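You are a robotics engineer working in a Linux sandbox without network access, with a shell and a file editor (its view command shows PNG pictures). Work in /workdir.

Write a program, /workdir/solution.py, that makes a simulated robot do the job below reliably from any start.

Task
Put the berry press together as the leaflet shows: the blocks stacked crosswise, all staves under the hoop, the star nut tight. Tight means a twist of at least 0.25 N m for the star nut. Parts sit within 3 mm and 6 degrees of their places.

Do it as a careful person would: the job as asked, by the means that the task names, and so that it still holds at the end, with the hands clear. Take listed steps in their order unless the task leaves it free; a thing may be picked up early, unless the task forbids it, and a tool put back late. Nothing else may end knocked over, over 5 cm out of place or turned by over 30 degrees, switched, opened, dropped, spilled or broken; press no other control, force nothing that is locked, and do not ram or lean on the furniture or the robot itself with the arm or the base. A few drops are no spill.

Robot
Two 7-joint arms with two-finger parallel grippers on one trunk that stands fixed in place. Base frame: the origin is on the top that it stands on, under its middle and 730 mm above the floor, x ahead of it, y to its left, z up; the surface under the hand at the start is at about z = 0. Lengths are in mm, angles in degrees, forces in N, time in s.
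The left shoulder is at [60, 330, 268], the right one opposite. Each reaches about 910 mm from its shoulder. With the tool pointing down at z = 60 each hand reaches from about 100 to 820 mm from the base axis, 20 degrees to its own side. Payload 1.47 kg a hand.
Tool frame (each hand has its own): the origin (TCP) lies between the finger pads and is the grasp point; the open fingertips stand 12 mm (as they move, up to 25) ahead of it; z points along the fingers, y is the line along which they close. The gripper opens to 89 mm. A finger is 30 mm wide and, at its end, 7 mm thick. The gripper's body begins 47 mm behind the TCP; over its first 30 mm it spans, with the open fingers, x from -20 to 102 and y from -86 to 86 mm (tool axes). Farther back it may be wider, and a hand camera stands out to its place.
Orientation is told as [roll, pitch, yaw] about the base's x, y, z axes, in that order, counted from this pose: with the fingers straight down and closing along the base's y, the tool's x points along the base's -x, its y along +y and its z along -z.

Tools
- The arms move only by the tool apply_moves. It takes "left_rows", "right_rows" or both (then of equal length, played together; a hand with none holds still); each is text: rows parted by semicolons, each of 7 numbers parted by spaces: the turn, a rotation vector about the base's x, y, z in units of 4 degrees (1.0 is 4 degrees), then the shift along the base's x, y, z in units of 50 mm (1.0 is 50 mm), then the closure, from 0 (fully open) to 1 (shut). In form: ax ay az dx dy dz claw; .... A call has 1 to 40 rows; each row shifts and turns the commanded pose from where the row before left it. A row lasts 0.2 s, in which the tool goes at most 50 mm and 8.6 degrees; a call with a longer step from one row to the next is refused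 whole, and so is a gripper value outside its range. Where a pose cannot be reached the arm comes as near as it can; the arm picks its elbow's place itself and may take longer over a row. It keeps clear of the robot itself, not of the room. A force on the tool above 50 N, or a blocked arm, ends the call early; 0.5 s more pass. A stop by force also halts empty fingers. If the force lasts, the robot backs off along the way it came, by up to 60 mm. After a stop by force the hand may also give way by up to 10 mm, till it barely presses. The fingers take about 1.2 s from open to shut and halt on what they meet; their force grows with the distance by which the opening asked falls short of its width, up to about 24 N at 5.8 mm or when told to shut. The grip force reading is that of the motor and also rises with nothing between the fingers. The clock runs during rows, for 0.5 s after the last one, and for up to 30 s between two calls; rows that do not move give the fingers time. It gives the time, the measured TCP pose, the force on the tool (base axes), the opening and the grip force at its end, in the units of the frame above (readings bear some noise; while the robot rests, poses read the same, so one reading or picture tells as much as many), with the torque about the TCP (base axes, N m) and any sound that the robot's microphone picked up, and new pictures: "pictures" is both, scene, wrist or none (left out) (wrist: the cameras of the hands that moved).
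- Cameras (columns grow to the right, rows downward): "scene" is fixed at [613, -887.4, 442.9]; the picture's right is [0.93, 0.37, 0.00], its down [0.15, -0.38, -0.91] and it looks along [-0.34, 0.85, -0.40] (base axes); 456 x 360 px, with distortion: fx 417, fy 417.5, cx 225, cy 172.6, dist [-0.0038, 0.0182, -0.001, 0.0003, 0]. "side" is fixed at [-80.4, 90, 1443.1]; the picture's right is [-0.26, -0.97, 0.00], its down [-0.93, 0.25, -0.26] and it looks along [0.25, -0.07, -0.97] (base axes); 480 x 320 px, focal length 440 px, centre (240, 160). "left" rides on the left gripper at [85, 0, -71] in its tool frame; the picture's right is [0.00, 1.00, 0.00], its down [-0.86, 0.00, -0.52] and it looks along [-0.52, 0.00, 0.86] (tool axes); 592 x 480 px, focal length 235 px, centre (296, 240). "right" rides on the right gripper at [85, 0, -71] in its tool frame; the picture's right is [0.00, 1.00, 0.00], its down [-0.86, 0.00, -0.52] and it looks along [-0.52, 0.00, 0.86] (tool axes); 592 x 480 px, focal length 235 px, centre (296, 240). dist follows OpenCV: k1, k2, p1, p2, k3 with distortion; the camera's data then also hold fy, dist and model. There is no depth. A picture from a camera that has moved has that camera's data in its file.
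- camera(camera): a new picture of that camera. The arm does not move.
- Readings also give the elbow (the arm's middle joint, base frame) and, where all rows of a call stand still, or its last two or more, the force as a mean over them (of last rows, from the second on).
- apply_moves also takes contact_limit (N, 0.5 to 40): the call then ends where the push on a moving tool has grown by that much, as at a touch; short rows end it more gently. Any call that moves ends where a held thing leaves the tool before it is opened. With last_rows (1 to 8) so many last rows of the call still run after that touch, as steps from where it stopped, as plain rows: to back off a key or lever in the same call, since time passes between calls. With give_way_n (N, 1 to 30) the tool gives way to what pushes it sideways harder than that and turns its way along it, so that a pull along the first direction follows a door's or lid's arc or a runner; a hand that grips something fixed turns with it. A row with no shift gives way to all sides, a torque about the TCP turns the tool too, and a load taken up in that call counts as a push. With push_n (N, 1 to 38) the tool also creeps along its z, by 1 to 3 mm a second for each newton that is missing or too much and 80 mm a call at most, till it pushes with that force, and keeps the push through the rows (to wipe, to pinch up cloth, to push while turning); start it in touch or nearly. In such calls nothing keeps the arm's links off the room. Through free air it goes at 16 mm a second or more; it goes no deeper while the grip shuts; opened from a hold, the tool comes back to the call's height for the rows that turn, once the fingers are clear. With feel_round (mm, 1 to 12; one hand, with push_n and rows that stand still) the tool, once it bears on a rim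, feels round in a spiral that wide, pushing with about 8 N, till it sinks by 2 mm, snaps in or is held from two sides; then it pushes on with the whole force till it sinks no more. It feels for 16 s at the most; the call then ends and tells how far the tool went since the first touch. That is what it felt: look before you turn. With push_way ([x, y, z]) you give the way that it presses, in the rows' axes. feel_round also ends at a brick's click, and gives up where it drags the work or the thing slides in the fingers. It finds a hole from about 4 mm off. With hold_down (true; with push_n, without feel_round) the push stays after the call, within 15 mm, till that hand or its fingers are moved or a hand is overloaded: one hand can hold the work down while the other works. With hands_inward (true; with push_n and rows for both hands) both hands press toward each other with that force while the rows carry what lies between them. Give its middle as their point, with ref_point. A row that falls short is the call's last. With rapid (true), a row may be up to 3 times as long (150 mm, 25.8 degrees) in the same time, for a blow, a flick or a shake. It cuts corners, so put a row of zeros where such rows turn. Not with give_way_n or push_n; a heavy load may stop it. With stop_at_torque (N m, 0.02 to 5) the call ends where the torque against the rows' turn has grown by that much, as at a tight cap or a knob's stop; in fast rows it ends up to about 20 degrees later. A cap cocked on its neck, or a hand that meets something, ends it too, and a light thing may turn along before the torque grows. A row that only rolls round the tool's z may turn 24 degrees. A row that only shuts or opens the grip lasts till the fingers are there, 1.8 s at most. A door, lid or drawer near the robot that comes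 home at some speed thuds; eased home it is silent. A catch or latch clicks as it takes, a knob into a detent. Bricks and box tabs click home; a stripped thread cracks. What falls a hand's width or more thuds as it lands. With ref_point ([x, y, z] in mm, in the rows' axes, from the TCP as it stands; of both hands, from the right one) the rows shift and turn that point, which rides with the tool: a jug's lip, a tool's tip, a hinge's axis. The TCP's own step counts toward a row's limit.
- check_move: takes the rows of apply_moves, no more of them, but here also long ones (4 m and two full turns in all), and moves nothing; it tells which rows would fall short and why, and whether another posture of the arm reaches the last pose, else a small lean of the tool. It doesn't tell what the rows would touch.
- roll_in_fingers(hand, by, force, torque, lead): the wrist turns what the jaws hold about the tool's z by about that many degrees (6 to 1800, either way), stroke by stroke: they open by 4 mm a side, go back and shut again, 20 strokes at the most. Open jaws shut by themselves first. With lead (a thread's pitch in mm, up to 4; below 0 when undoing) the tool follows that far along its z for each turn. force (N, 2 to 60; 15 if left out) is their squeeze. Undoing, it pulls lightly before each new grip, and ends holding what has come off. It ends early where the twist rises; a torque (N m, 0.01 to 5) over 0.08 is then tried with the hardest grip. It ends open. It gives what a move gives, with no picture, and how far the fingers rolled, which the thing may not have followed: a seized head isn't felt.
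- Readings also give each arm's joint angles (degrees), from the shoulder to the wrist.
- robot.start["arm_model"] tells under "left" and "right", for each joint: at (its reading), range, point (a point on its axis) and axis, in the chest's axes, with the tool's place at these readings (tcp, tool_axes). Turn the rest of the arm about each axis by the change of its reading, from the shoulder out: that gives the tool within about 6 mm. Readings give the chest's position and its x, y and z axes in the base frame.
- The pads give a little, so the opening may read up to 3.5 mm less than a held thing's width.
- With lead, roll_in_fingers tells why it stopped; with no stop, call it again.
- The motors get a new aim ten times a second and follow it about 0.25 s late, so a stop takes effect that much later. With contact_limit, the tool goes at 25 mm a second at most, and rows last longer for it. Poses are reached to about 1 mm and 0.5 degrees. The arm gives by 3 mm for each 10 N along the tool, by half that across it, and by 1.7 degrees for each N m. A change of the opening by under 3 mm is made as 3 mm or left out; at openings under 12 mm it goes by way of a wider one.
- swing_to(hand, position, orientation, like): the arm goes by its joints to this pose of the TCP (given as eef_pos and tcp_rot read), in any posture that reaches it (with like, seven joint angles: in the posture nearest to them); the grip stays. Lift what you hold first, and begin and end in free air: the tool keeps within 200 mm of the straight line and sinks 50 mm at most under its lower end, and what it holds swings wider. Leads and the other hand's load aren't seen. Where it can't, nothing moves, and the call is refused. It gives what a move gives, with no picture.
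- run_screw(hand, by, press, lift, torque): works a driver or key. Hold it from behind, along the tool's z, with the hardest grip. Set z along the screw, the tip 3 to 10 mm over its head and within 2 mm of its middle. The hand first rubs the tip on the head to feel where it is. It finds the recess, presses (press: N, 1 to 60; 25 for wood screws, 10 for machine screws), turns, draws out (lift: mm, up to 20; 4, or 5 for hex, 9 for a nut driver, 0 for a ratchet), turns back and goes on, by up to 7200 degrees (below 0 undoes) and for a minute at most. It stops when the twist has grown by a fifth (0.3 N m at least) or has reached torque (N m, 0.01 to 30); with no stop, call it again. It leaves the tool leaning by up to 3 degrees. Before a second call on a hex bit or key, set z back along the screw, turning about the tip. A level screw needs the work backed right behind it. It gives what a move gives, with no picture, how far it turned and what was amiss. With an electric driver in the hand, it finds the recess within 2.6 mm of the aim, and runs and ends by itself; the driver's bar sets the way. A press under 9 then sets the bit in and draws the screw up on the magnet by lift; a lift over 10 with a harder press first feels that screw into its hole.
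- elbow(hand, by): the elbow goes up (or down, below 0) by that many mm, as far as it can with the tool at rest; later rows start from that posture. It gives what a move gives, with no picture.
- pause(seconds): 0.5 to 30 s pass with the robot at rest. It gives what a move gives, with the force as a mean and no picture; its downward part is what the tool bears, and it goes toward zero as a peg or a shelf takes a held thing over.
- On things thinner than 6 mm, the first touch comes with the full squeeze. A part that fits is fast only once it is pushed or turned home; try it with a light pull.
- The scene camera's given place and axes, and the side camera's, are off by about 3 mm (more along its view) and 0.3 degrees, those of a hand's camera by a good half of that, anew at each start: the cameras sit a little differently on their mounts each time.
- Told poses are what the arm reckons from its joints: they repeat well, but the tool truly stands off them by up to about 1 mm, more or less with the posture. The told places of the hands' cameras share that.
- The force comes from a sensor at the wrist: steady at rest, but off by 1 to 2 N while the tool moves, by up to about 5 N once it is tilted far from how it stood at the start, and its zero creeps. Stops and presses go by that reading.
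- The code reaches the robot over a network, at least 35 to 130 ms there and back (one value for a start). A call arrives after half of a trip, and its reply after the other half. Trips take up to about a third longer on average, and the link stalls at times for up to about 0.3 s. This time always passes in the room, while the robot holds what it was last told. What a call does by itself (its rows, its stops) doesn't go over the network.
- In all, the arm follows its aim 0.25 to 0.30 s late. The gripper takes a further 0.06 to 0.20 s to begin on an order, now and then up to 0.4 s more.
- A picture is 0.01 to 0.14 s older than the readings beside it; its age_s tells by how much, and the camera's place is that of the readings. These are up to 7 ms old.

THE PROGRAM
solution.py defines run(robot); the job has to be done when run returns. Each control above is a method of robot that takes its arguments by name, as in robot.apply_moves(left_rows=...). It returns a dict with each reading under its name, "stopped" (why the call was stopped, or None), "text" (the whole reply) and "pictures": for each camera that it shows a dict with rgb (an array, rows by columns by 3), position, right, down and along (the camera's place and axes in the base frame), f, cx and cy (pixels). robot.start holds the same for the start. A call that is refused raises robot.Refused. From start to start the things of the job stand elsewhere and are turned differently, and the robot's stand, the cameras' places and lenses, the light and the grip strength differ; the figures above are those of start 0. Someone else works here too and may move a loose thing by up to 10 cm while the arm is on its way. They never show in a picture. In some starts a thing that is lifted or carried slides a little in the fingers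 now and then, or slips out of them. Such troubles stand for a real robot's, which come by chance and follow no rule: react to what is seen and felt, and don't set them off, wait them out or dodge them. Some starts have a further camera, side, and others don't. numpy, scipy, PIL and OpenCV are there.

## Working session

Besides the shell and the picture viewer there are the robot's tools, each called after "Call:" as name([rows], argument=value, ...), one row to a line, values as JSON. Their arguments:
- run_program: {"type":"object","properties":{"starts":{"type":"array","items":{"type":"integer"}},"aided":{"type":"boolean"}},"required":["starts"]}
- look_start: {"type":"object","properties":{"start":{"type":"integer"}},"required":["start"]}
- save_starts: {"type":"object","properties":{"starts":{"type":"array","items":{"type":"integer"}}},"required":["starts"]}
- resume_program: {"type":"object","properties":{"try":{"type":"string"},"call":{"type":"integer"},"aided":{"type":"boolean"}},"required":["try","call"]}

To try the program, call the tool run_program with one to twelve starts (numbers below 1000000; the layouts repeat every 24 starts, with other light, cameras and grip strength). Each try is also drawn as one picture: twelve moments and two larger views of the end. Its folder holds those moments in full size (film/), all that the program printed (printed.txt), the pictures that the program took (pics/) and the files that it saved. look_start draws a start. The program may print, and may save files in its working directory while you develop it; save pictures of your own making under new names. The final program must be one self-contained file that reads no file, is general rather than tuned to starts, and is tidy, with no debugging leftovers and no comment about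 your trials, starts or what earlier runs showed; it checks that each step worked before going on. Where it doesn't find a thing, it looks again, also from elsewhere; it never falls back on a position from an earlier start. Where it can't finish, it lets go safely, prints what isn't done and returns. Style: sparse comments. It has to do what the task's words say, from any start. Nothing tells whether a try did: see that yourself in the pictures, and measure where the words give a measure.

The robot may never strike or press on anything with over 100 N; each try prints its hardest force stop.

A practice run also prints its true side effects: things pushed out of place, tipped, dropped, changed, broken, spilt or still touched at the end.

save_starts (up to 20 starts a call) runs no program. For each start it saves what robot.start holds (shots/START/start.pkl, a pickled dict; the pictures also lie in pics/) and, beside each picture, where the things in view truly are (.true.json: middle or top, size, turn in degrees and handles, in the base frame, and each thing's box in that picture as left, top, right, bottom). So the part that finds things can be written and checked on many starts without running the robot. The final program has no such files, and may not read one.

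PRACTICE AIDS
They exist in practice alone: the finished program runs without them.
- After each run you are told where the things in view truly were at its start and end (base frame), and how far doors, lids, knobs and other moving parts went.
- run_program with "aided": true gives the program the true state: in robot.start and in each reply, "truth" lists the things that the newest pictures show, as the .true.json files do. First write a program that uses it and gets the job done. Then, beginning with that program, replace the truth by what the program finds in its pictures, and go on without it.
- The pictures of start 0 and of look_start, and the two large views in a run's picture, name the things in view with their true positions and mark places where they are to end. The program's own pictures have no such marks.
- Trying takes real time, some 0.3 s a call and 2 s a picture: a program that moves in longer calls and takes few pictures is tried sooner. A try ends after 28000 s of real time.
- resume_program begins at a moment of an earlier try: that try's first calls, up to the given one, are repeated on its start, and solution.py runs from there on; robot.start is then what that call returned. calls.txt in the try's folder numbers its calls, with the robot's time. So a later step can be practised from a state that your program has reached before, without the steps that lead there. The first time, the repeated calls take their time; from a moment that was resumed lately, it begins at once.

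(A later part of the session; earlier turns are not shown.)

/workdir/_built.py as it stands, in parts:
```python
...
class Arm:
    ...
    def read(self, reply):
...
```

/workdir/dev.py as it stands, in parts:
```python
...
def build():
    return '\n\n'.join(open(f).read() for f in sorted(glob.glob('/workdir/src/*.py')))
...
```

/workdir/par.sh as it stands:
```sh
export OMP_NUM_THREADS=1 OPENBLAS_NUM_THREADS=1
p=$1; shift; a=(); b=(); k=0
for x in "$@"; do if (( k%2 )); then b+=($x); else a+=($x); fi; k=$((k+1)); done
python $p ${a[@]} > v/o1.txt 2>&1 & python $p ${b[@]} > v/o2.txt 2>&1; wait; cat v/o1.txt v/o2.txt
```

```bash
cd /workdir && ./lg 059_start143 303 360 all | cut -c1-170 | uniq -f3 -c | cut -c1-180 | head -50; ./par.sh t_plan.py 9 10 23 21 | cut -c1-300
```

```text
      1  303     0  412 PLAN upper blocks 2.3s block (18.6 -243.6 12.9) y-22.3 t0.0 sc0.70L right ASIDE to (214.2 265.5 20.9) gap 3.3 11.8 cost 46.3 1.5 18.2 w 74 op 83 81 tilt 6
      1  305   488  414       . apply l (275.3 75.4 197.7) (-0.3 -30.2 -179.9) F (0.6 0.5 0.5) op 86.1 j7 31 
      1  306   491  416       . swing l (269.4 469.6 350.3) (0.0 0.1 -79.9) F (1.4 0.0 1.0) op 86.1 j7 66 
      1  307   492  417       . apply r (269.7 -470.2 350.0) (-0.1 0.3 80.0) F (0.3 -0.3 0.1) op 82.7 j7 66 
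      1  308   492  417    REFUSED swing_to it found no way there; nothing moved
      1  309   495  420       . swing r (330.3 -249.4 320.2) (0.2 -0.2 -111.8) F (0.4 -0.5 0.1) op 82.7 j7 -51 
      1  310   495  420    REFUSED swing_to it found no way there; nothing moved
      1  311   497  421       . swing r (330.1 -99.6 320.1) (0.2 -0.1 -87.7) F (0.1 -0.5 0.1) op 82.7 j7 -52 
      1  312   497  421    REFUSED swing_to it found no way there; nothing moved
      1  313   500  423       . swing r (330.2 -99.8 319.7) (0.2 0.1 30.5) F (0.2 -0.2 -0.1) op 82.7 j7 -170 
      1  314   500  423    REFUSED swing_to it found no way there; nothing moved
      1  315   501  424       . swing r (330.1 -100.5 249.8) (0.2 0.2 30.4) F (0.4 -0.4 -0.2) op 82.7 j7 -170 
      1  316   501  424    REFUSED swing_to it found no way there; nothing moved
      1  317   503  425       . swing r (330.0 -250.8 320.0) (0.2 -0.2 6.6) F (0.1 0.0 -0.3) op 82.7 j7 -170 
      1  318   503  426    REFUSED swing_to it found no way there; nothing moved
      1  319   504  426       . swing r (329.9 -249.9 249.5) (0.0 0.0 6.7) F (0.1 -0.3 0.0) op 82.7 j7 -170 
      1  320   504  426    REFUSED swing_to it found no way there; nothing moved
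      1  321   510  430       . swing r (330.3 -250.3 320.1) (0.1 0.2 130.2) F (0.3 -0.2 -0.2) op 82.7 j7 66 
      1  322   510  430    REFUSED swing_to it found no way there; nothing moved
      1  323   513  433       . swing r (222.3 -231.8 241.7) (-27.2 -13.1 -102.0) F (-0.6 -0.7 -0.7) op 82.7 j7 -52 
      1  323   513  433 TROUBLE no clear way for the right arm
      1  323   513  436 PLAN upper blocks 3.0s block (18.6 -243.6 12.9) y157.7 t0.0 sc0.70L right ASIDE to (294.1 335.6 20.8) gap 29.9 30.0 cost 11.4 8.6 4.9 w 22 op 44 34 tilt 4
      1  324   517  438       . apply r (222.5 -232.0 241.9) (-27.1 -13.1 -102.2) F (-0.3 -1.0 -0.6) op 44.1 j7 -52 
      1  325   521  441       . swing r (81.9 -174.9 267.1) (33.0 -16.8 -159.3) F (1.3 -1.3 -0.7) op 44.1 j7 57 
      1  326   524  443       . swing r (-21.2 -227.2 199.3) (-0.2 45.1 157.7) F (1.7 0.1 0.0) op 44.1 j7 168 
      1  329   529  447       . apply r (-20.9 -227.3 82.4) (-0.1 45.1 157.8) F (1.3 0.1 0.0) op 44.1 j7 172 
      1  330   529  448    refine block (18.4 -244.7 12.9) y157.2 t0.0 sc0.69L moved (-0.2 -1.2 -0.0) 0.5 ERR(-0.6 -0.7 -0.1) true y158.0 t0 
      1  331   533  450       . apply r (-21.2 -228.0 31.9) (-0.1 45.0 157.3) F (1.5 0.5 -0.2) op 44.1 j7 176 
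      1  332   534  451       . apply r (-21.1 -228.1 31.8) (-0.1 45.0 157.3) F (1.5 0.4 0.0) op 22.1 j7 176 
      1  333   537  455       . apply r (-21.2 -228.0 200.4) (-0.2 44.9 157.3) F (1.2 0.7 -0.6) op 22.5 j7 168 
      1  334   537  457    REFUSED swing_to it found no way there; nothing moved
      1  335   541  461       . swing r (330.4 -250.5 320.3) (0.0 -0.1 28.8) F (0.0 -0.2 -0.5) op 22.5 j7 168 
      1  336   547  469       . swing r (315.2 298.3 199.5) (0.0 45.0 -60.1) F (-2.2 0.3 -0.6) op 22.5 j7 -95 
      1  338   547  471    load block (293.5 335.5 171.8) y-60.0 t0.4 sc0.38L in hand (-6.1 -0.3 6.4) (0.0 0.0 -0.4) ERR(-0.5 1.5 -5.2) true y-58.0 t9
      1  339   554  479       . apply r (315.9 298.4 61.2) (-0.1 45.0 -60.4) F (-1.8 0.7 -0.5) op 22.5 j7 -109 
      1  340   554  480    load block (294.1 335.2 33.3) y-59.8 t0.7 sc0.38L in hand (-0.4 -0.5 -0.1) (0.0 -0.0 -0.5) ERR(0.1 1.2 -3.7) true y-59.0 t9
      1  341   556  482       . apply r (316.6 299.1 61.1) (-1.1 45.1 -61.0) F (-1.7 0.7 -0.6) op 22.5 j7 -108 
      1  342   559  487       . apply r (317.1 298.9 49.8) (-1.0 45.5 -60.9) F (-1.7 0.6 -0.7) op 22.1 j7 -111 stopped in row 12 (right hand): TOUCH
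      1  343   561  492       . apply r (316.0 298.9 49.3) (-0.7 45.4 -61.2) F (-1.9 0.8 0.2) op 22.1 j7 -111 stopped in row 4 (right hand): TOUCH
      1  343   561  492   LOWER  calls 2 height 0.8 side (0.0 0.0)
      1  344   562  494       . apply r (316.1 298.9 49.2) (-1.3 45.1 -61.6) F (-1.7 0.8 -0.3) op 34.0 j7 -110 
      1  345   564  495       . apply r (316.7 298.8 99.5) (-1.2 45.1 -61.6) F (-1.8 0.9 -0.5) op 34.0 j7 -105 
      1  346   564  496    refine block (296.0 333.9 20.9) y-58.9 t0.0 sc0.67L moved (1.9 -2.0 0.0) 1.1 ERR(0.0 -0.1 -0.1) true y-59.0 t0 True
      1  346   564  496   CHECK block (296.0 333.9 20.9) y-58.9 t0.0 sc0.67L aside  ERR(0.0 -0.1 -0.1) true y-59.0 t0 
      1  346   564  497 PLAN upper blocks 0.6s block (296.0 333.9 20.9) y-58.9 t0.0 sc0.67L left final to (310.6 75.2 97.1) gap 30.0 9.1 cost 3.1 0.0 2.4 w 74 op 89.0 86 tilt 15 
      1  348   566  498       . apply r (316.8 298.8 196.5) (-1.2 45.1 -61.6) F (-1.5 0.7 -0.4) op 34.0 j7 -94 
      1  349   569  500       . swing r (501.3 -135.6 323.9) (-22.6 9.0 -163.2) F (-1.0 0.4 0.3) op 34.0 j7 -14 
      1  350   572  502       . swing r (269.9 -468.8 349.7) (0.1 -0.3 80.0) F (0.1 0.0 0.0) op 34.0 j7 66 
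      1  351   573  503       . apply l (269.6 469.5 350.1) (-0.1 0.2 -80.1) F (0.6 -0.2 0.7) op 88.8 j7 66 
      1  352   575  504       . swing l (299.2 335.6 195.7) (-0.1 -15.1 -149.1) F (0.5 -0.4 0.7) op 88.8 j7 22 
9 23s (fly 10) moves 26 swings 71 blocked 166  stL8 haL11 haL27*[in 75 at 32] haR20 blR13 blR42*[3 legs][3 legs] blL9 blL25*[edge 25 up] blL16[in 50 at 32] blL23* blL14 thR1 stR1 stL0 stL0 stL1 stL1 stL1 stL1[in 107 at 49] stL1[in 107 at 24] stL15* stR1 stR21*[in 61 at 31] stL24 hoL11 NL1
23 14s (fly 4) moves 25 swings 72 blocked 52  stR7 haL10 haL14*[in 56 at 57] haL14 blR12 blL15 blL21* blL8 blR25* blL5 thR1 stL0[in 28 at 23] stL1 stL1[in 107 at 49] stL2[in 108 at 23] stR1 stR1 stL1 stL1 stR17* stR2 stR14*[in 107 at 23] stR1 hoL11 NL1
10 52s (fly 6) moves 28 swings 83 blocked 162  stL8 haL11 SHOVE(left [28. 35. -0.] gap 13.4 cost 9 tilt 45) haL17*[in 86 at 31] haR9 blL11* blL19* blL12 blR14*[edge 27 up][4 legs] blR6 blR5* blR9 blL21* blL9 thL1 stR1 stL1 stL1 stR1 stL1[edge 103 up] stL1[in 55 at 49] stR0[in 80 at 57] stL1 stR17* s
21 23s (fly 4) moves 25 swings 70 blocked 41  stL7 haL8 haL17[in 59 at 31] blR13 blL41* blL11[in 29 at 31] blL13* blR8 blR32* blR8 thR1 stL1 stR1 stL1 stR0 stR1 stL0[in 87 at 57] stL1[in 86 at 31] stL1 stR14*[in 39 at 89][3 legs] stL1 stL25* stL1 hoR11 NL1
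```

```bash
cd /workdir && cp -r src /tmp/src_ctx14b && python -c "
import dev
open('solution.py','w').write(dev.build())" && python -m py_compile solution.py && wc solution.py && python - <<'EOF'
import ast,re,collections
s=open('/workdir/solution.py').read(); t=ast.parse(s)
words=collections.Counter(re.findall(r'[A-Za-z_]\w*',s))
defs=[n.name for n in ast.walk(t) if isinstance(n,(ast.FunctionDef,ast.ClassDef))]+[n.id for n in ast.walk(t) if isinstance(n,ast.Name) and isinstance(n.ctx,ast.Store)]+[n.attr for n in ast.walk(t) if isinstance(n,ast.Attribute) and isinstance(n.ctx,ast.Store)]
print('once:',sorted({d for d in defs if words[d]==1}))
EOF
grep -n "open(\|truth\|pickle\|print(\|import \|#" solution.py | cut -c1-140; cat src/c_shapes.py
```

```text
  2464  13655 115655 solution.py
once: ['__call__', '__matmul__', 'run']
2:import collections
3:import contextlib
4:import functools
5:import itertools
7:import cv2
8:import numpy as np
9:from scipy.sparse.csgraph import dijkstra
10:from scipy.spatial import cKDTree
11:from scipy.spatial.transform import Rotation
31:# ---------------------------------------------------------------- geometry
114:# ---------------------------------------------------------------- arms
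324:# ---------------------------------------------------------------- shapes
544:# ---------------------------------------------------------------- vision
839:# ---------------------------------------------------------------- finding things
1097:# ---------------------------------------------------------------- grasps
1198:# ---------------------------------------------------------------- planning
1562:# ---------------------------------------------------------------- the scene
1678:# ---------------------------------------------------------------- getting about
1836:# ---------------------------------------------------------------- keeping watch
2134:# ---------------------------------------------------------------- the job
2461:        print(f'Stopped: {trouble}.')
2464:    print('Not done: ' + ', '.join(undone) if undone else 'The press is put together and the star nut is tight.')
# ---------------------------------------------------------------- shapes

MAT, MAT_HALF = 8.0, vec(163.5, 419)
SLOT_RADIUS, SLOT_FLOOR, RING_TOP, SPINDLE_TOP = 64.0, 28.2, 43.0, 125.3
NUT_HEIGHT, NUT_ON_TIP = 47.0, 121.0


class Shape:
    """A thing's edges (to see it), skin points (to keep clear of it) and inner boxes (which hide others)."""

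    def __init__(self, name, count=1, colour=None, convincing=0.5):
        self.name, self.count, self.colour, self.convincing = name, count, colour, convincing
        self.points, self.tangents, self.skin = np.empty((3, 0, 3))
        self.faces, self.solids = np.empty((2, 0, 2, 3))
        self.smooth = np.empty(0, bool)

    def line(self, start, end, faces, step, smooth=False):
        length = norm(end - start)
        count = max(4 if length > 10 else 1, round(length / step))
        self.points = np.r_[self.points, start + np.outer((np.arange(count) + 0.5) / count, end - start)]
        self.tangents = np.r_[self.tangents, [unit(end - start)] * count]
        self.faces = np.r_[self.faces, [faces] * count]
        self.smooth = np.r_[self.smooth, [smooth] * count]

    def wall(self, corners, low, high, step=5.0):
        """A round wall, which shows an edge only where it turns away from the eye."""
        outward = unit(np.cross(np.roll(corners, -1, 0) - corners, EZ))
        for corner, faces in zip(corners, zip(np.roll(outward, 1, 0), outward)):
            self.line(corner + low * EZ, corner + high * EZ, faces, step, smooth=True)
        return self

    def outline(self, corners, z, step=6.0, up=EZ, closed=True):
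        """A level edge that runs with the material on its left."""
        corners = corners + z * EZ
        for a, b in list(zip(corners, np.roll(corners, -1, 0)))[:None if closed else -1]:
            outward = unit(np.cross(b - a, EZ))
            self.line(a, b, (up, outward), step)
        return self

    def pad(self, corners, low, high, step=4.0):
        """Skin on the walls and the top of a convex prism."""
        middle = corners.mean(0)
        rim = np.concatenate([np.linspace(a, b, int(norm(b - a) / step) + 1, endpoint=False)
                              for a, b in zip(corners, np.roll(corners, -1, 0))])
        walls = [rim + z * EZ for z in np.linspace(low, high, int((high - low) / step / 1.5) + 2)]
        rings = np.linspace(0, 1, int(norm(rim - middle).min() / step / 2) + 1, endpoint=False)
        top = [middle + share * (rim[::2] - middle) + high * EZ for share in rings]
        self.skin = np.concatenate([self.skin, *walls, *top])
        return self

    def rings(self, radii, z):
        self.skin = np.concatenate([self.skin] + [circle(radius, step=4) + z * EZ for radius in radii])
        return self

    def solid(self, half_x, half_y, low, high, x=0.0, y=0.0):
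        self.solids = np.r_[self.solids, [[(x, y, (low + high) / 2), (half_x, half_y, (high - low) / 2)]]]
        return self

    def middle(self):
        return (self.skin.min(0) + self.skin.max(0)) / 2

    def radius(self):
        return norm(self.skin - self.middle).max()

    def core(self):
        """Points a little under the skin."""
        inside = self.middle + np.clip(self.skin - self.middle, -self.inset, self.inset)
        return inside[::1 + len(inside) // 300]

    def inset(self):
        return np.maximum(np.ptp(self.skin, axis=0) / 2 - 3, 0)

    def box(self, size, step=7.0, skin_step=4.0, rounding=0.6):
        self.half = vec(*size) / 2
        x, y, z = self.half - rounding
        corners = oblong(x, y)
        self.outline(corners, z, step).outline(corners, -z, step, up=-EZ)
        for corner in corners:
            self.line(corner - z * EZ, corner + z * EZ, np.diag(np.sign(corner))[:2], step)
        x, y, z = self.half
        return self.pad(oblong(x, y), -z, z, skin_step).solid(x, y, -z, z)


def wooden(low, high, r, g, b):
    hue = np.degrees(np.arctan2(g - b, r - g))
    return np.sum((hue > low) & (hue < high) & (r - b > 0.07 * (r + g + b))) / (0.9 * len(r) + 1)


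def brown(r, g, b):
    """Glare can wash this colour out, so that it only counts in part."""
    return 0.55 + np.sum(r - b > 0.1 * (r + g + b)) / (1.3 * len(r) + 1)


def colourless(r, g, b):
    return np.sum(np.abs(r - b) < 0.1 * (r + g + b + 30)) / (0.35 * len(r) + 1)


def oblong(x, y):
    return vec((x, y, 0), (-x, y, 0), (-x, -y, 0), (x, -y, 0))


def circle(radius, first=0.0, last=360.0, step=5.0):
    count = max(12, int(np.radians(abs(last - first)) * radius / step))
    return polar(radius, np.linspace(first, last, count, endpoint=abs(last - first) < 360))


def make_press():
    press = Shape('base', convincing=0.3)
    press.outline(circle(79.1, step=8), RING_TOP, 8).outline(polar(54.2, np.arange(360, 0, -18)), RING_TOP, 9)
    for k in range(10):
        slot = flat(0, 0, 0, 36 * k)(oblong(6.35, 15.9)[::-1] + SLOT_RADIUS * EX)
        press.outline(slot, RING_TOP, 7)
    press.outline(circle(97.2, -168, 168, 8), 41.2, 8, closed=False)
    press.outline(circle(91.7, 168, -168, 8), 41.2, 8, closed=False)
    for side in (-1, 1):
        wall = oblong(12, 2) + vec(-109, 15.5 * side, 0)
        press.outline(wall, 41.2, 4).pad(wall, 25, 42)
    press.wall(circle(4.9), 50, SPINDLE_TOP - 2, 8).outline(circle(4.8), SPINDLE_TOP)
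    press.pad(circle(5), SLOT_FLOOR, SPINDLE_TOP)
    press.pad(circle(97), 10, SLOT_FLOOR).rings((54, 62, 70, 79, 92, 97), RING_TOP).rings((54, 97), 36)
    for side in (-75, 75):
        press.solid(3, 14, SLOT_FLOOR, RING_TOP, x=side).solid(14, 3, SLOT_FLOOR, RING_TOP, y=side)
    rim = norm(press.core[:, :2]) > 75
    press.core[rim] = press.core[rim] * (0.97, 0.97, 1) - 4 * EZ
    return press.solid(68, 68, 15, SLOT_FLOOR)


def make_plate():
    arc = circle(50.7, 1, 179)
    notch = vec((-14.9, 0.7, 0), (-5.7, 12.15, 0), (5.7, 12.15, 0), (14.9, 0.7, 0))
    outline = np.r_[arc, notch]
    plate = Shape('half plate', 2, brown, 0.46).outline(outline, 16).outline(outline, 0, 7, up=-EZ)
    return plate.pad(arc, 0, 16).solid(32, 12, 0, 16, y=25)


def make_nut():
    angles = np.arange(0, 360, 7.5)
    lobes, rim = (polar(radius + 1.88 * np.cos(np.radians(6 * angles)), angles) for radius in (22.9, 23.8))
    nut, barrel = Shape('star nut', 1, colourless, 0.38), circle(13.9, step=4)
    nut.outline(lobes, 46.5).outline(rim, 27.1, up=-EZ).outline(barrel, -1.2, up=-EZ)
    nut.wall(barrel, 0, 20, 4).wall(polar(25.7, np.arange(0, 360, 60)), 28.5, 44.5, 4)
    nut.pad(lobes, 28, NUT_HEIGHT).pad(circle(13), 0, 28)
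    return nut.solid(9, 9, 0, 28).solid(14, 14, 28, 45).solid(20, 6, 29, 45).solid(6, 20, 29, 45)


def make_rack():
    rack = Shape('rack', 2, convincing=0.42).box((270, 32, 20), 10, rounding=0)
    for k in range(-2, 3):
        rack.outline(oblong(16.5, 6.7)[::-1] + 54 * k * EX, 10, 8)
    return rack


PRESS, PLATE, NUT, RACK = make_press(), make_plate(), make_nut(), make_rack()
STRAINER = Shape('strainer').outline(circle(52), 3).outline(circle(10.6, step=3), 19).outline(circle(6.1)[::-1], 19)
STRAINER.pad(circle(52), 0, 3).pad(circle(10.6), 3, 19).solid(36, 36, 0, 3)
DISC = Shape('thrust disc').outline(circle(29, step=3), 10).outline(circle(29, step=4), 0, up=-EZ)
DISC.outline(circle(8)[::-1], 10).pad(circle(29), 0, 10)
DISC.solid(7, 18, 0, 10, x=15).solid(7, 18, 0, 10, x=-15).solid(18, 7, 0, 10, y=15).solid(18, 7, 0, 10, y=-15)
HOOP = Shape('hoop').outline(circle(77.6), 18).outline(circle(56.5)[::-1], 18)
HOOP.outline(circle(77.6, step=8), 0, 8, up=-EZ).rings([77.6], 0).rings([77.6], 9).rings((56.5, 67, 77.6), 18)
BLOCK = Shape('block', 4, functools.partial(wooden, 4, 35)).box((74, 22, 26), 6)
STAVE = Shape('stave', 10, functools.partial(wooden, 22, 80), 0.53).box((31, 12, 100), 6, rounding=0.75)
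BOARD = Shape('leaflet', convincing=0.42).box((420, 305, 4), 12, 5, 0).solid(210, 150, -80, 1)
BOARD_SLOPE = 60.0
UNDERLAY = Shape('mat', convincing=0.3).outline(oblong(*MAT_HALF), MAT, 15)
UNDERLAY.skin = Shape('rim').outline(oblong(*MAT_HALF), MAT, 4).points


def make_stand():
    """The robot's camera mast and the feet of its arms."""
    stand = Shape('stand').pad(circle(46), 0, 55).pad(oblong(74, 26) - 6 * EX, 60, 105, 6)
    stand.pad(circle(30) - 30 * EX, 100, 300, 8)
    for y in (-330, 330):
        stand.pad(circle(64) + (60, y, 0), 0, 13).pad(circle(52) + (60, y, 0), 13, 150, 6)
        stand.pad(circle(64) + (60, y, 0), 150, 330, 8).solid(42, 42, 14, 300, 60, y)
    return stand.solid(32, 32, 0, 85).solid(74, 26, 85, 104, -6)


STAND = make_stand()


class Thing:
    def __init__(self, shape, pose, score=0.0):
        self.shape, self.pose, self.score = shape, pose, score
        self.seat, self.moves, self.level = None, 0, False

    @property
    def skin(self):
        return self.pose(self.shape.skin)

    @property
    def middle(self):
        return self.pose(self.shape.middle)


def hand_boxes(opening):
    """Middles and half sizes of the boxes that enclose the gripper; the first four are the fingers."""
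    gap, tip = opening / 2, reach(opening)
    spans = [((-15, side * gap, tip - back), (15, side * (gap + thick), tip - front))
             for front, back, thick in ((0, 10, 7), (10, 40, 12)) for side in (-1, 1)]
    spans += [((-15, side * min(gap, 20), -60), (15, side * (gap + thick), tip - front))
              for front, thick in ((40, 24), (55, 41)) for side in (-1, 1)]
    spans += [((-20, -53, -72), (26, 53, -47)), ((-28, -53, -85), (30, 53, -72)), ((-38, -53, -160), (38, 53, -85)),
              ((-58, -18, -115), (-35, 18, -80)), ((70, -15, -98), (104, 15, -60)), ((35, -8, -125), (85, 8, -85))]
    spans = np.array(spans, float)
    return spans.mean(1), np.abs(spans[:, 1] - spans[:, 0]) / 2


CORNERS = np.array(list(itertools.product((-1, 1), repeat=3)), float)


def hand_corners(opening):
    middles, halves = hand_boxes(opening)
    return middles[:, None] + halves[:, None] * CORNERS
```

```bash
cd /workdir && cat src/d_vision.py src/e_search.py | cut -c1-130 | head -420
```

```text
# ---------------------------------------------------------------- vision

BINS = 12
NOISE = 4.0


class Mount:
    """How a hand camera sits, against the place that is told for it."""

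    SPREAD = vec(1.5, 1.5, 2.5, 0.2, 0.2, 0.2)

    def __init__(self):
        self.error, self.white = np.zeros(6), np.ones(3)

    @property
    def pose(self):
        return Pose(self.error[:3], from_rotvec(self.error[3:]))


class View:
    def __init__(self, picture, mount, tool, opening):
        self.told = Pose(picture['position'], np.c_[picture['right'], picture['down'], picture['along']])
        self.f, self.centre = picture['f'], vec(picture['cx'], picture['cy']) - 0.5
        self.mount, self.tool = mount, tool
        self.rgb = np.ascontiguousarray(picture['rgb'])
        self.free = np.pad(np.ones(np.subtract(self.rgb.shape[:2], 10), bool), 5)
        self.mask(*tool(hand_corners(opening)[:10]))

    @property
    def pose(self):
        return self.told @ self.mount.pose

    def project(self, points):
        p = self.pose.local(points)
        return self.centre + self.f * p[..., :2] / np.maximum(p[..., 2:], 1)

    def shows(self, points):
        u, v = np.clip(self.project(points).round(), 0, vec(*self.free.shape[::-1]) - 1).astype(int).T
        return self.free[v, u] & (norm(self.pose.t - points) < 600)

    def colours(self, points):
        u, v = self.project(points).round().astype(int).T
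        return self.image[v, u].astype(float)

    def rays(self, pixels):
        return np.c_[(pixels - self.centre) / self.f, np.ones(len(pixels))] @ self.pose.R.T

    def mask(self, *bodies):
        """Leaves out what these convex bodies hide."""
        covered = np.zeros(self.free.shape, np.uint8)
        for points in bodies:
            cv2.fillConvexPoly(covered, cv2.convexHull(self.project(points).round().astype(np.int32)), 1)
        self.free &= cv2.dilate(covered, np.ones((5, 5), np.uint8)) == 0

    def image(self):
        return cv2.GaussianBlur(self.rgb, (7, 7), 0.6)

    def edges(self):
        """For each direction, how much an edge is at or near each pixel, at half the picture's size."""
        image = cv2.GaussianBlur(self.rgb.astype(np.float32), (0, 0), 0.82)
        gx, gy = (cv2.Scharr(image, cv2.CV_32F, k, 1 - k, scale=1 / 32) for k in (1, 0))
        products = gx * gx, gy * gy, gx * gy
        xx, yy, xy = (cv2.GaussianBlur(v[..., 0] + v[..., 1] + v[..., 2], (0, 0), 0.6) for v in products)
        across, power = np.arctan2(2 * xy, xx - yy) / 2, np.hypot(2 * xy, xx - yy)
        v, u = np.indices(power.shape, np.float32)
        du, dv = np.cos(across), np.sin(across)
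        ridge = power / (power + NOISE ** 2)
        for side in (-1, 1):
            ridge *= power >= cv2.remap(power, u + side * du, v + side * dv, cv2.INTER_LINEAR)
        ridge, across = (255 * ridge).astype(np.uint8), (np.degrees(across) % 180).astype(np.uint8)
        maps = []
        for k in range(BINS):
            agreement = 255 * np.sin(np.radians(np.arange(256) + 0.5) - k * np.pi / BINS) ** 16
            thin = cv2.multiply(ridge, cv2.LUT(across, agreement.astype(np.uint8)), scale=1 / 255)
            for share in (0.95, 0.7, 0.5):
                thin = np.maximum(thin, cv2.convertScaleAbs(cv2.dilate(thin, np.ones((3, 3), np.uint8)), alpha=share))
            maps.append(cv2.resize(thin, None, fx=0.5, fy=0.5, interpolation=cv2.INTER_AREA))
        return np.array(maps)

    def segments(self):
        """Straight edges, each as the rays through its two ends."""
        found = [cv2.createLineSegmentDetector(quant=1.2).detect(self.rgb[..., k].copy())[0] for k in (0, 1)]
        ends = np.concatenate([f.reshape(-1, 2, 2) for f in found if f is not None] + [np.empty((0, 2, 2))])
        u, v = ends.mean(1).astype(int).T
        ends = ends[(norm(ends[:, 0] - ends[:, 1]) > 18) & self.free[v, u]]
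        twin = np.triu(np.abs(ends[:, None] - ends).max((2, 3)) < 2.5, 1).any(0)
        return self.rays(ends[~twin].reshape(-1, 2)).reshape(-1, 2, 3)


def support(views, points, tangents, faces=None, smooth=None):
    """Edge evidence for these edge elements, summed over the views, and the number of views that show each."""
    total, seen = np.zeros((2, len(points)), np.float32)
    points, tangents = points.astype(np.float32), tangents.astype(np.float32)
    for view in views:
        camera = view.pose
        R, ray = camera.R.astype(np.float32), points - camera.t.astype(np.float32)
        x, y, z = (ray @ R).T
        z = np.maximum(z, 1)
        u, v = x / z * view.f + np.float32(view.centre[0] + 0.5), y / z * view.f + np.float32(view.centre[1] + 0.5)
        rows, columns = view.free.shape
        i = np.flatnonzero((u > 0) & (u < columns) & (v > 0) & (v < rows) & (z < 520))
        i = i[view.free[v[i].astype(int), u[i].astype(int)]]
        if faces is not None:
            first, second = np.einsum('nkj,nj->kn', faces[i], ray[i]) < 0
            i = i[np.where(smooth[i], first ^ second, first | second)]
        a, b, c = (tangents[i] @ R).T
        direction = np.arctan2(b - y[i] / z[i] * c, a - x[i] / z[i] * c)
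        bins = np.rint(direction * (BINS / np.pi)).astype(int) % BINS
        total[i] += view.edges[bins, v[i].astype(int) // 2, u[i].astype(int) // 2]
        seen[i] += 1
    return total / 255, seen


def rough_scores(views, shape, t, R, stride=1):
    pick = slice(None, None, stride)
    scores = []
    for k in range(0, len(t), 2000):
        back = R[k:k + 2000].transpose(0, 2, 1).astype(np.float32)
        points, tangents = shape.points[pick] @ back + t[k:k + 2000, None], shape.tangents[pick] @ back
        faces = shape.faces[pick].reshape(-1, 3).astype(np.float32) @ back
        smooth = np.tile(shape.smooth[pick], len(back))
        total, seen = support(views, points.reshape(-1, 3), tangents.reshape(-1, 3), faces.reshape(-1, 2, 3), smooth)
        size = points.shape[1]
        scores.append(total.reshape(-1, size).sum(1) / (seen.reshape(-1, size).sum(1) + size / 4))
    return np.concatenate(scores) if scores else np.empty(0)


def hidden(eyes, points, things):
    """Which of the points the things hide from the eye that goes with each."""
    result = np.zeros(len(points), bool)
    for thing in things:
        start, way = thing.pose.local(points), (eyes - points) @ thing.pose.R
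        way = np.where(np.abs(way) < 1e-6, 1e-6, way)
        for middle, half in thing.shape.solids:
            a, b = (middle - half - start) / way, (middle + half - start) / way
            near, far = np.minimum(a, b).max(1), np.maximum(a, b).min(1)
            result |= (near < far) & (far > 0.01) & (near < 1)
    return result


def around(thing, others):
    return [o for o in others if o is not thing and norm(o.pose.t - thing.pose.t) < 220 + o.shape.radius]


class Match:
    """A thing's edge points that the views should show, and the picture edges found next to them."""

    def __init__(self, thing, views, others=()):
        self.thing, self.views = thing, views
        shape, pose = thing.shape, thing.pose
        points, faces = pose(shape.points), shape.faces @ pose.R.T
        self.cameras = [view.pose for view in views]
        chosen = [np.empty((0, 2), int)]
        for k, (view, camera) in enumerate(zip(views, self.cameras)):
            facing = np.einsum('nkj,nj->nk', faces, unit(camera.t - points))
            ok = view.shows(points) & np.where(shape.smooth, facing.prod(1) < 0, facing.max(1) > 0.05)
            ok &= np.abs(np.sum(unit(camera.t - points) * (shape.tangents @ pose.R.T), 1)) < 0.96
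            chosen.append(np.c_[np.full(ok.sum(), k), np.flatnonzero(ok)])
        self.view, self.index = np.concatenate(chosen).T
        eyes = np.reshape([camera.t for camera in self.cameras], (-1, 3))
        clear = ~hidden(eyes[self.view], points[self.index], around(thing, others) + [thing] * (shape is NUT))
        self.view, self.index = self.view[clear], self.index[clear]

    def measure(self, span):
        """Seeks the edges up to span pixels off; sets their offsets, weights and pull on the points."""
        shape, pose = self.thing.shape, self.thing.pose
        R = np.array([camera.R for camera in self.cameras])[self.view]
        f = vec(*(view.f for view in self.views))[self.view, None]
        self.points = pose(shape.points[self.index])
        self.local = p = np.einsum('nj,njk->nk', self.points - np.array([c.t for c in self.cameras])[self.view], R)
        t = np.einsum('nj,njk->nk', shape.tangents[self.index] @ pose.R.T, R)
        xy = p[:, :2] / p[:, 2:]
        along = unit(t[:, :2] - xy * t[:, 2:])
        across = along[:, ::-1] * (-1, 1)
        self.local_pull = np.c_[across, -np.sum(across * xy, 1)] * f / p[:, 2:]
        self.pull = np.einsum('njk,nk->nj', R, self.local_pull)
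        steps = np.arange(-int(2 * span) - 4, int(2 * span) + 5) / 2
        spots = f * xy + np.array([view.centre for view in self.views])[self.view]
        grid = spots[:, None, None] + vec(-1.5, 0, 1.5)[:, None, None] * along[:, None, None]
        grid = (grid + steps[:, None] * across[:, None, None]).astype(np.float32)
        patch = np.empty((len(p), 3, len(steps), 3), np.float32)
        for k in np.unique(self.view):
            mine = self.view == k
            strip = cv2.remap(self.views[k].image, grid[mine].reshape(mine.sum(), -1, 2), None, cv2.INTER_LINEAR)
            patch[mine] = strip.reshape(mine.sum(), 3, -1, 3)
        profile = patch.mean(1)
        slope = np.sum(((profile[:, 3:] - profile[:, :-3]) / 1.5) ** 2, 2)
        drift = np.sum(((patch[:, 2] - patch[:, 0]) / 3) ** 2, 2)[:, 2:-3]
        before, peak, after = slope[:, :-2], slope[:, 1:-1], slope[:, 2:]
        offsets = steps[2:-3] + 0.25 + 0.25 * np.clip((after - before) / (2 * peak - before - after + 1e-6), -1, 1)
        quality = peak / (peak + 4 * drift + NOISE ** 2) * ((peak >= before) & (peak > after))
        liking = quality * (peak + 1) ** 0.1 / (1 + (offsets / (0.6 * span)) ** 2)
        best = np.arange(len(p)), liking.argmax(1)
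        self.offset, self.quality = offsets[best], quality[best]
        self.weight = self.quality / (1 + (self.offset / (0.4 * span)) ** 2) ** (1 if span > 2.5 else 2)
        self.closeness = (quality / (1 + (offsets / 1.1) ** 4)).max(1)
        return self

    def jacobian(self):
        return np.c_[self.pull, np.radians(np.cross(self.points - self.thing.pose.t, self.pull))]

    @property
    def score(self):
        return self.closeness.sum() / (len(self.closeness) + 15)

    def score_across(self, axis):
        """The score of those edges that a shift across this axis would move."""
        weights = 1 - (unit(self.pull) @ axis) ** 2
        return weights @ self.closeness / (weights.sum() + 1)

    @property
    def coverage(self):
        return len(self.index) / np.sum(~self.thing.shape.smooth)


ANY = vec(20, 20, 20, 20, 20, 20)
LEVEL = vec(20, 20, 5, 0.01, 0.01, 20)
SLIDING = vec(3, 3, 0.01, 0.01, 0.01, 1)
EDGE_SPREAD = 1.0


def fit(thing, views, others=(), spread=ANY, spans=(6, 6, 4, 4, 3, 2, 2), axes=np.eye(3)):
    """Moves the thing onto its edges, as far as the spread (mm and degrees about the axes) lets it."""
    origin, frame = thing.pose, np.kron(np.eye(2), axes)
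    prior = frame @ np.diag(spread ** -2.0) @ frame.T
    for k, span in enumerate(spans):
        if k % 3 == 0:
            match = Match(thing, views, others)
        if len(match.index) < 10:
            break
        J, weight = match.measure(span).jacobian(), match.weight / EDGE_SPREAD ** 2
        moved = np.r_[thing.pose.t - origin.t, rotvec(thing.pose.R @ origin.R.T)]
        step = np.linalg.solve(J.T * weight @ J + prior + 0.02 * np.eye(6), J.T * weight @ match.offset - prior @ moved)
        thing.pose = Pose(thing.pose.t + step[:3], from_rotvec(step[3:]) @ thing.pose.R)
    return rate(thing, views, others)


def rate(thing, views, others=()):
    match = Match(thing, views, others)
    thing.score = match.measure(2).score * tint(thing, views, others) if len(match.index) else 0.0
    return match


def tint(thing, views, others):
    """How well the thing's inside has its colour in the pictures."""
    if thing.shape.colour is None:
        return 1.0
    points, eyes, places, colours = thing.pose(thing.shape.core[::7]), [], [], []
    for view in views:
        shown = points[view.shows(points)]
        eyes.append(np.broadcast_to(view.pose.t, shown.shape))
        places.append(shown)
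        colours.append(view.colours(shown) / view.mount.white)
    open_to_view = ~hidden(np.concatenate(eyes), np.concatenate(places), around(thing, others))
    return min(1.0, thing.shape.colour(*np.concatenate(colours)[open_to_view].T))


def calibrate(things, views, others, spreads):
    """Fits the things and the cameras' mounts together."""
    mounts = list({id(view.mount): view.mount for view in views}.values())
    owner = np.array([mounts.index(view.mount) for view in views])
    prior = np.concatenate([Mount.SPREAD] * len(mounts) + spreads) ** -2.0
    for span in (5, 4, 3, 3, 2, 2, 2):
        H, g = np.diag(prior), np.zeros(len(prior))
        g[:6 * len(mounts)] = -prior[:6 * len(mounts)] * np.concatenate([m.error for m in mounts])
        for k, thing in enumerate(things, len(mounts)):
            match = Match(thing, views, others)
            if not len(match.index):
                continue
            J = np.zeros((len(match.index), len(prior)))
            J[:, 6 * k:6 * k + 6] = match.measure(span).jacobian()
            camera = -np.c_[match.local_pull, np.radians(np.cross(match.local, match.local_pull))]
            for m in range(len(mounts)):
                J[:, 6 * m:6 * m + 6] = camera * (owner[match.view] == m)[:, None]
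            H += J.T * match.weight @ J
            g += J.T * match.weight @ match.offset
        steps = np.linalg.solve(H, g).reshape(-1, 6)
        for mount, step in zip(mounts, steps):
            mount.error += step
        for thing, step in zip(things, steps[len(mounts):]):
            thing.pose = Pose(thing.pose.t + step[:3], from_rotvec(step[3:]) @ thing.pose.R)


def balance(views, mat):
    """Takes the grey mat as each camera's white."""
    points = mat.pose(vec(*itertools.product(range(-140, 141, 20), range(-400, 401, 20), [MAT])))
    for mount in {view.mount for view in views}:
        colours = np.vstack([view.colours(points[view.shows(points)]) for view in views if view.mount is mount]) + 1
        shares = colours / colours.mean(1, keepdims=True)
        mount.white = np.median(shares[np.ptp(shares, axis=1) < 0.35], 0)
# ---------------------------------------------------------------- finding things

def edge_lines(views, region, top):
    """Straight edges in space, from pairs of views and borne out by the others."""
    low, high = np.r_[region[0], -6], np.r_[region[1], top]
    eyes = np.array([view.pose.t for view in views])
    lines, owners = [], []
    for a, view in enumerate(views):
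        rays = view.segments
        apart = norm(eyes - eyes[a])
        for b in [b for b in np.argsort(apart) if apart[b] > 40][:7]:
            other = views[b].segments
            planes = unit(np.cross(other[:, 0], other[:, 1]))
            depth = (planes @ (eyes[b] - eyes[a])) / (rays @ planes.T + 1e-9)
            height = eyes[a, 2] + depth * rays[:, :, 2:]
            crossing = np.abs(unit(np.cross(rays[:, 0], rays[:, 1])) @ planes.T) < 0.985
            i, j = np.nonzero(((height > low[2]) & (height < top) & (depth > 0)).all(1) & crossing)
            ends = eyes[a] + depth[i, :, j][..., None] * rays[i]
            first, last = unit(other[j, 0]), unit(other[j, 1])
            place = np.einsum('nkj,nj->nk', unit(ends - eyes[b]) - first[:, None], last - first)
            place /= norm(last - first)[:, None] ** 2
            shared = np.minimum(place.max(1), 1) - np.maximum(place.min(1), 0)
            keep = (shared > 0.6 * np.maximum(np.ptp(place, axis=1), 1)) & ((ends > low) & (ends < high)).all((1, 2))
            keep &= norm(ends[:, 0] - ends[:, 1]) > 35
            lines.append(ends[keep])
            owners.append(a * 10000 + i[keep])
    lines, owners = np.concatenate(lines + [np.empty((0, 2, 3))]), np.concatenate(owners + [[]])
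    way = lines[:, 1] - lines[:, 0]
    points = lines[:, :1] + np.linspace(0.08, 0.92, 8)[:, None] * way[:, None]
    total, seen = support(views, points.reshape(-1, 3), np.repeat(unit(way), 8, 0))
    score = total.reshape(-1, 8).sum(1) / (seen.reshape(-1, 8).sum(1) + 8)
    order = np.argsort(-score)
    order = order[np.sort(np.unique(owners[order], return_index=True)[1])]
    kept = np.empty((0, 2, 3))
    for line in lines[order[score[order] > 0.3]]:
        if not (np.minimum(norm(kept - line).max(1), norm(kept - line[::-1]).max(1)) < 5).any():
            kept = np.r_[kept, [line]]
    return kept


def box_seeds(views, shape, lines, ceiling):
    """For each line, the best pose of a box that has it as a long edge."""
    long_axis = int(shape.half.argmax())
    axes = np.roll(np.eye(3), -long_axis, 1)
    length, wide, thick = shape.half @ axes
    lengths = norm(lines[:, 1] - lines[:, 0])
    t, R, owners = [], [], []
    for k in np.flatnonzero((lengths > 0.9 * length) & (lengths < 2.2 * length)):
        start, end = lines[k]
        d = unit(end - start)
        u = unit(np.cross(d, EZ if abs(d[2]) < 0.9 else EX))
        across = polar(1, np.arange(0, 360, 10)) @ np.array([u, np.cross(d, u), d])
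        frames = np.stack([np.tile(d, (36, 1)), across, np.cross(d, across)], 2)
        middles = [(start + end) / 2] if lengths[k] > 2 * length - 8 else [start + d * length, end - d * length]
        for middle, side in itertools.product(middles, (-1, 1)):
            centres = middle + frames @ vec(0, wide, side * thick)
            lowest = centres[:, 2] - np.abs(frames[:, 2]) @ (length, wide, thick)
            rests = (lowest > -6) & (lowest < ceiling)
            t.append(centres[rests])
            R.append(frames[rests] @ axes.T)
            owners.append(np.full(rests.sum(), k))
    if not t:
        return []
    t, R, owners = np.concatenate(t), np.concatenate(R), np.concatenate(owners)
    scores = rough_scores(views, shape, t, R, stride=5)
    order = np.argsort(-scores)
    order = order[np.sort(np.unique(owners[order], return_index=True)[1])]
    return [Thing(shape, Pose(t[k], R[k]), scores[k]) for k in order]


def board_seeds(views, lines):
    seeds = []
    for start, end in lines:
        uphill = unit(end - start) * np.sign(end[2] - start[2])
        if abs(90 - angle(uphill, EZ) - BOARD_SLOPE) < 6 and norm(end - start) > 60:
            R = turn(EZ, heading(uphill) - 90) @ turn(EX, BOARD_SLOPE)
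            foot = start + uphill * (3 - start[2]) / uphill[2]
            seeds += [Pose(foot + R @ (BOARD.half * (side, 1, -1)), R) for side in (-1, 1)]
    scores = rough_scores(views, BOARD, np.array([p.t for p in seeds]), np.array([p.R for p in seeds]))
    return [Thing(BOARD, pose, score) for pose, score in zip(seeds, scores)]


class Planes:
    """Evidence for level edges at given heights, on a grid over a region."""

    CELL, WAYS = 2.5, 8

    def __init__(self, views, region):
        self.views, self.maps = views, {}
        xs, ys = (np.arange(a, b, self.CELL) for a, b in zip(*region))
        self.grid = np.stack(np.broadcast_arrays(xs[:, None], ys, 0.0), -1)

    def at(self, z):
        if z not in self.maps:
            points = self.grid.reshape(-1, 3) + z * EZ
            ways = polar(1, np.arange(self.WAYS) * 180 / self.WAYS)
            sums = [support(self.views, points, np.tile(way, (len(points), 1))) for way in ways]
            self.maps[z] = np.reshape([total / (seen + 0.7) for total, seen in sums], (-1, *self.grid.shape[:2]))
        return self.maps[z]

    def seeds(self, shape, R, z, yaws, count):
        """The best poses of the shape, turned by R and then by each yaw, with its top outline at z."""
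        points, tangents = shape.points @ R.T, shape.tangents @ R.T
        level = np.abs(tangents[:, 2]) < 0.1
        heights, numbers = np.unique(points[level, 2].round() + 1e-3, return_counts=True)
        top = heights[np.argmax(numbers + heights * 0.1)]
        pick = np.flatnonzero(level & (np.abs(points[:, 2] - top) < 3))
        pick = pick[::1 + len(pick) // 60]
        rim = int(norm(points[pick, :2]).max() / self.CELL) + 2
        evidence = np.pad(self.at(z), ((0, 0), (rim, rim), (rim, rim)))
        rows, columns = self.grid.shape[:2]
        best, best_yaw = np.zeros((2, rows, columns), np.float32)
        for yaw in yaws:
            cells = np.rint(points[pick] @ turn(EZ, yaw).T / self.CELL).astype(int) + rim
            ways = np.rint((heading(tangents[pick].T) + yaw) * self.WAYS / 180).astype(int) % self.WAYS
            score = sum(evidence[k, i:i + rows, j:j + columns] for (i, j, _), k in zip(cells, ways)) / len(pick)
            best_yaw[score > best] = yaw
            best = np.maximum(best, score)
        i, j = np.nonzero((best == cv2.dilate(best, np.ones((7, 7)))) & (best > 0.15))
        peaks = [(i[k], j[k]) for k in np.argsort(-best[i, j])[:count]]
        return [Thing(shape, Pose(self.grid[peak] + (z - top) * EZ, turn(EZ, best_yaw[peak]) @ R), best[peak])
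                for peak in peaks]


def usual_rests(shape):
    """Turn, height of the top outline and yaws to try, for the ways in which the shape usually lies."""
    upright, half_turn = np.eye(3), np.arange(0, 180, 7.5)
```

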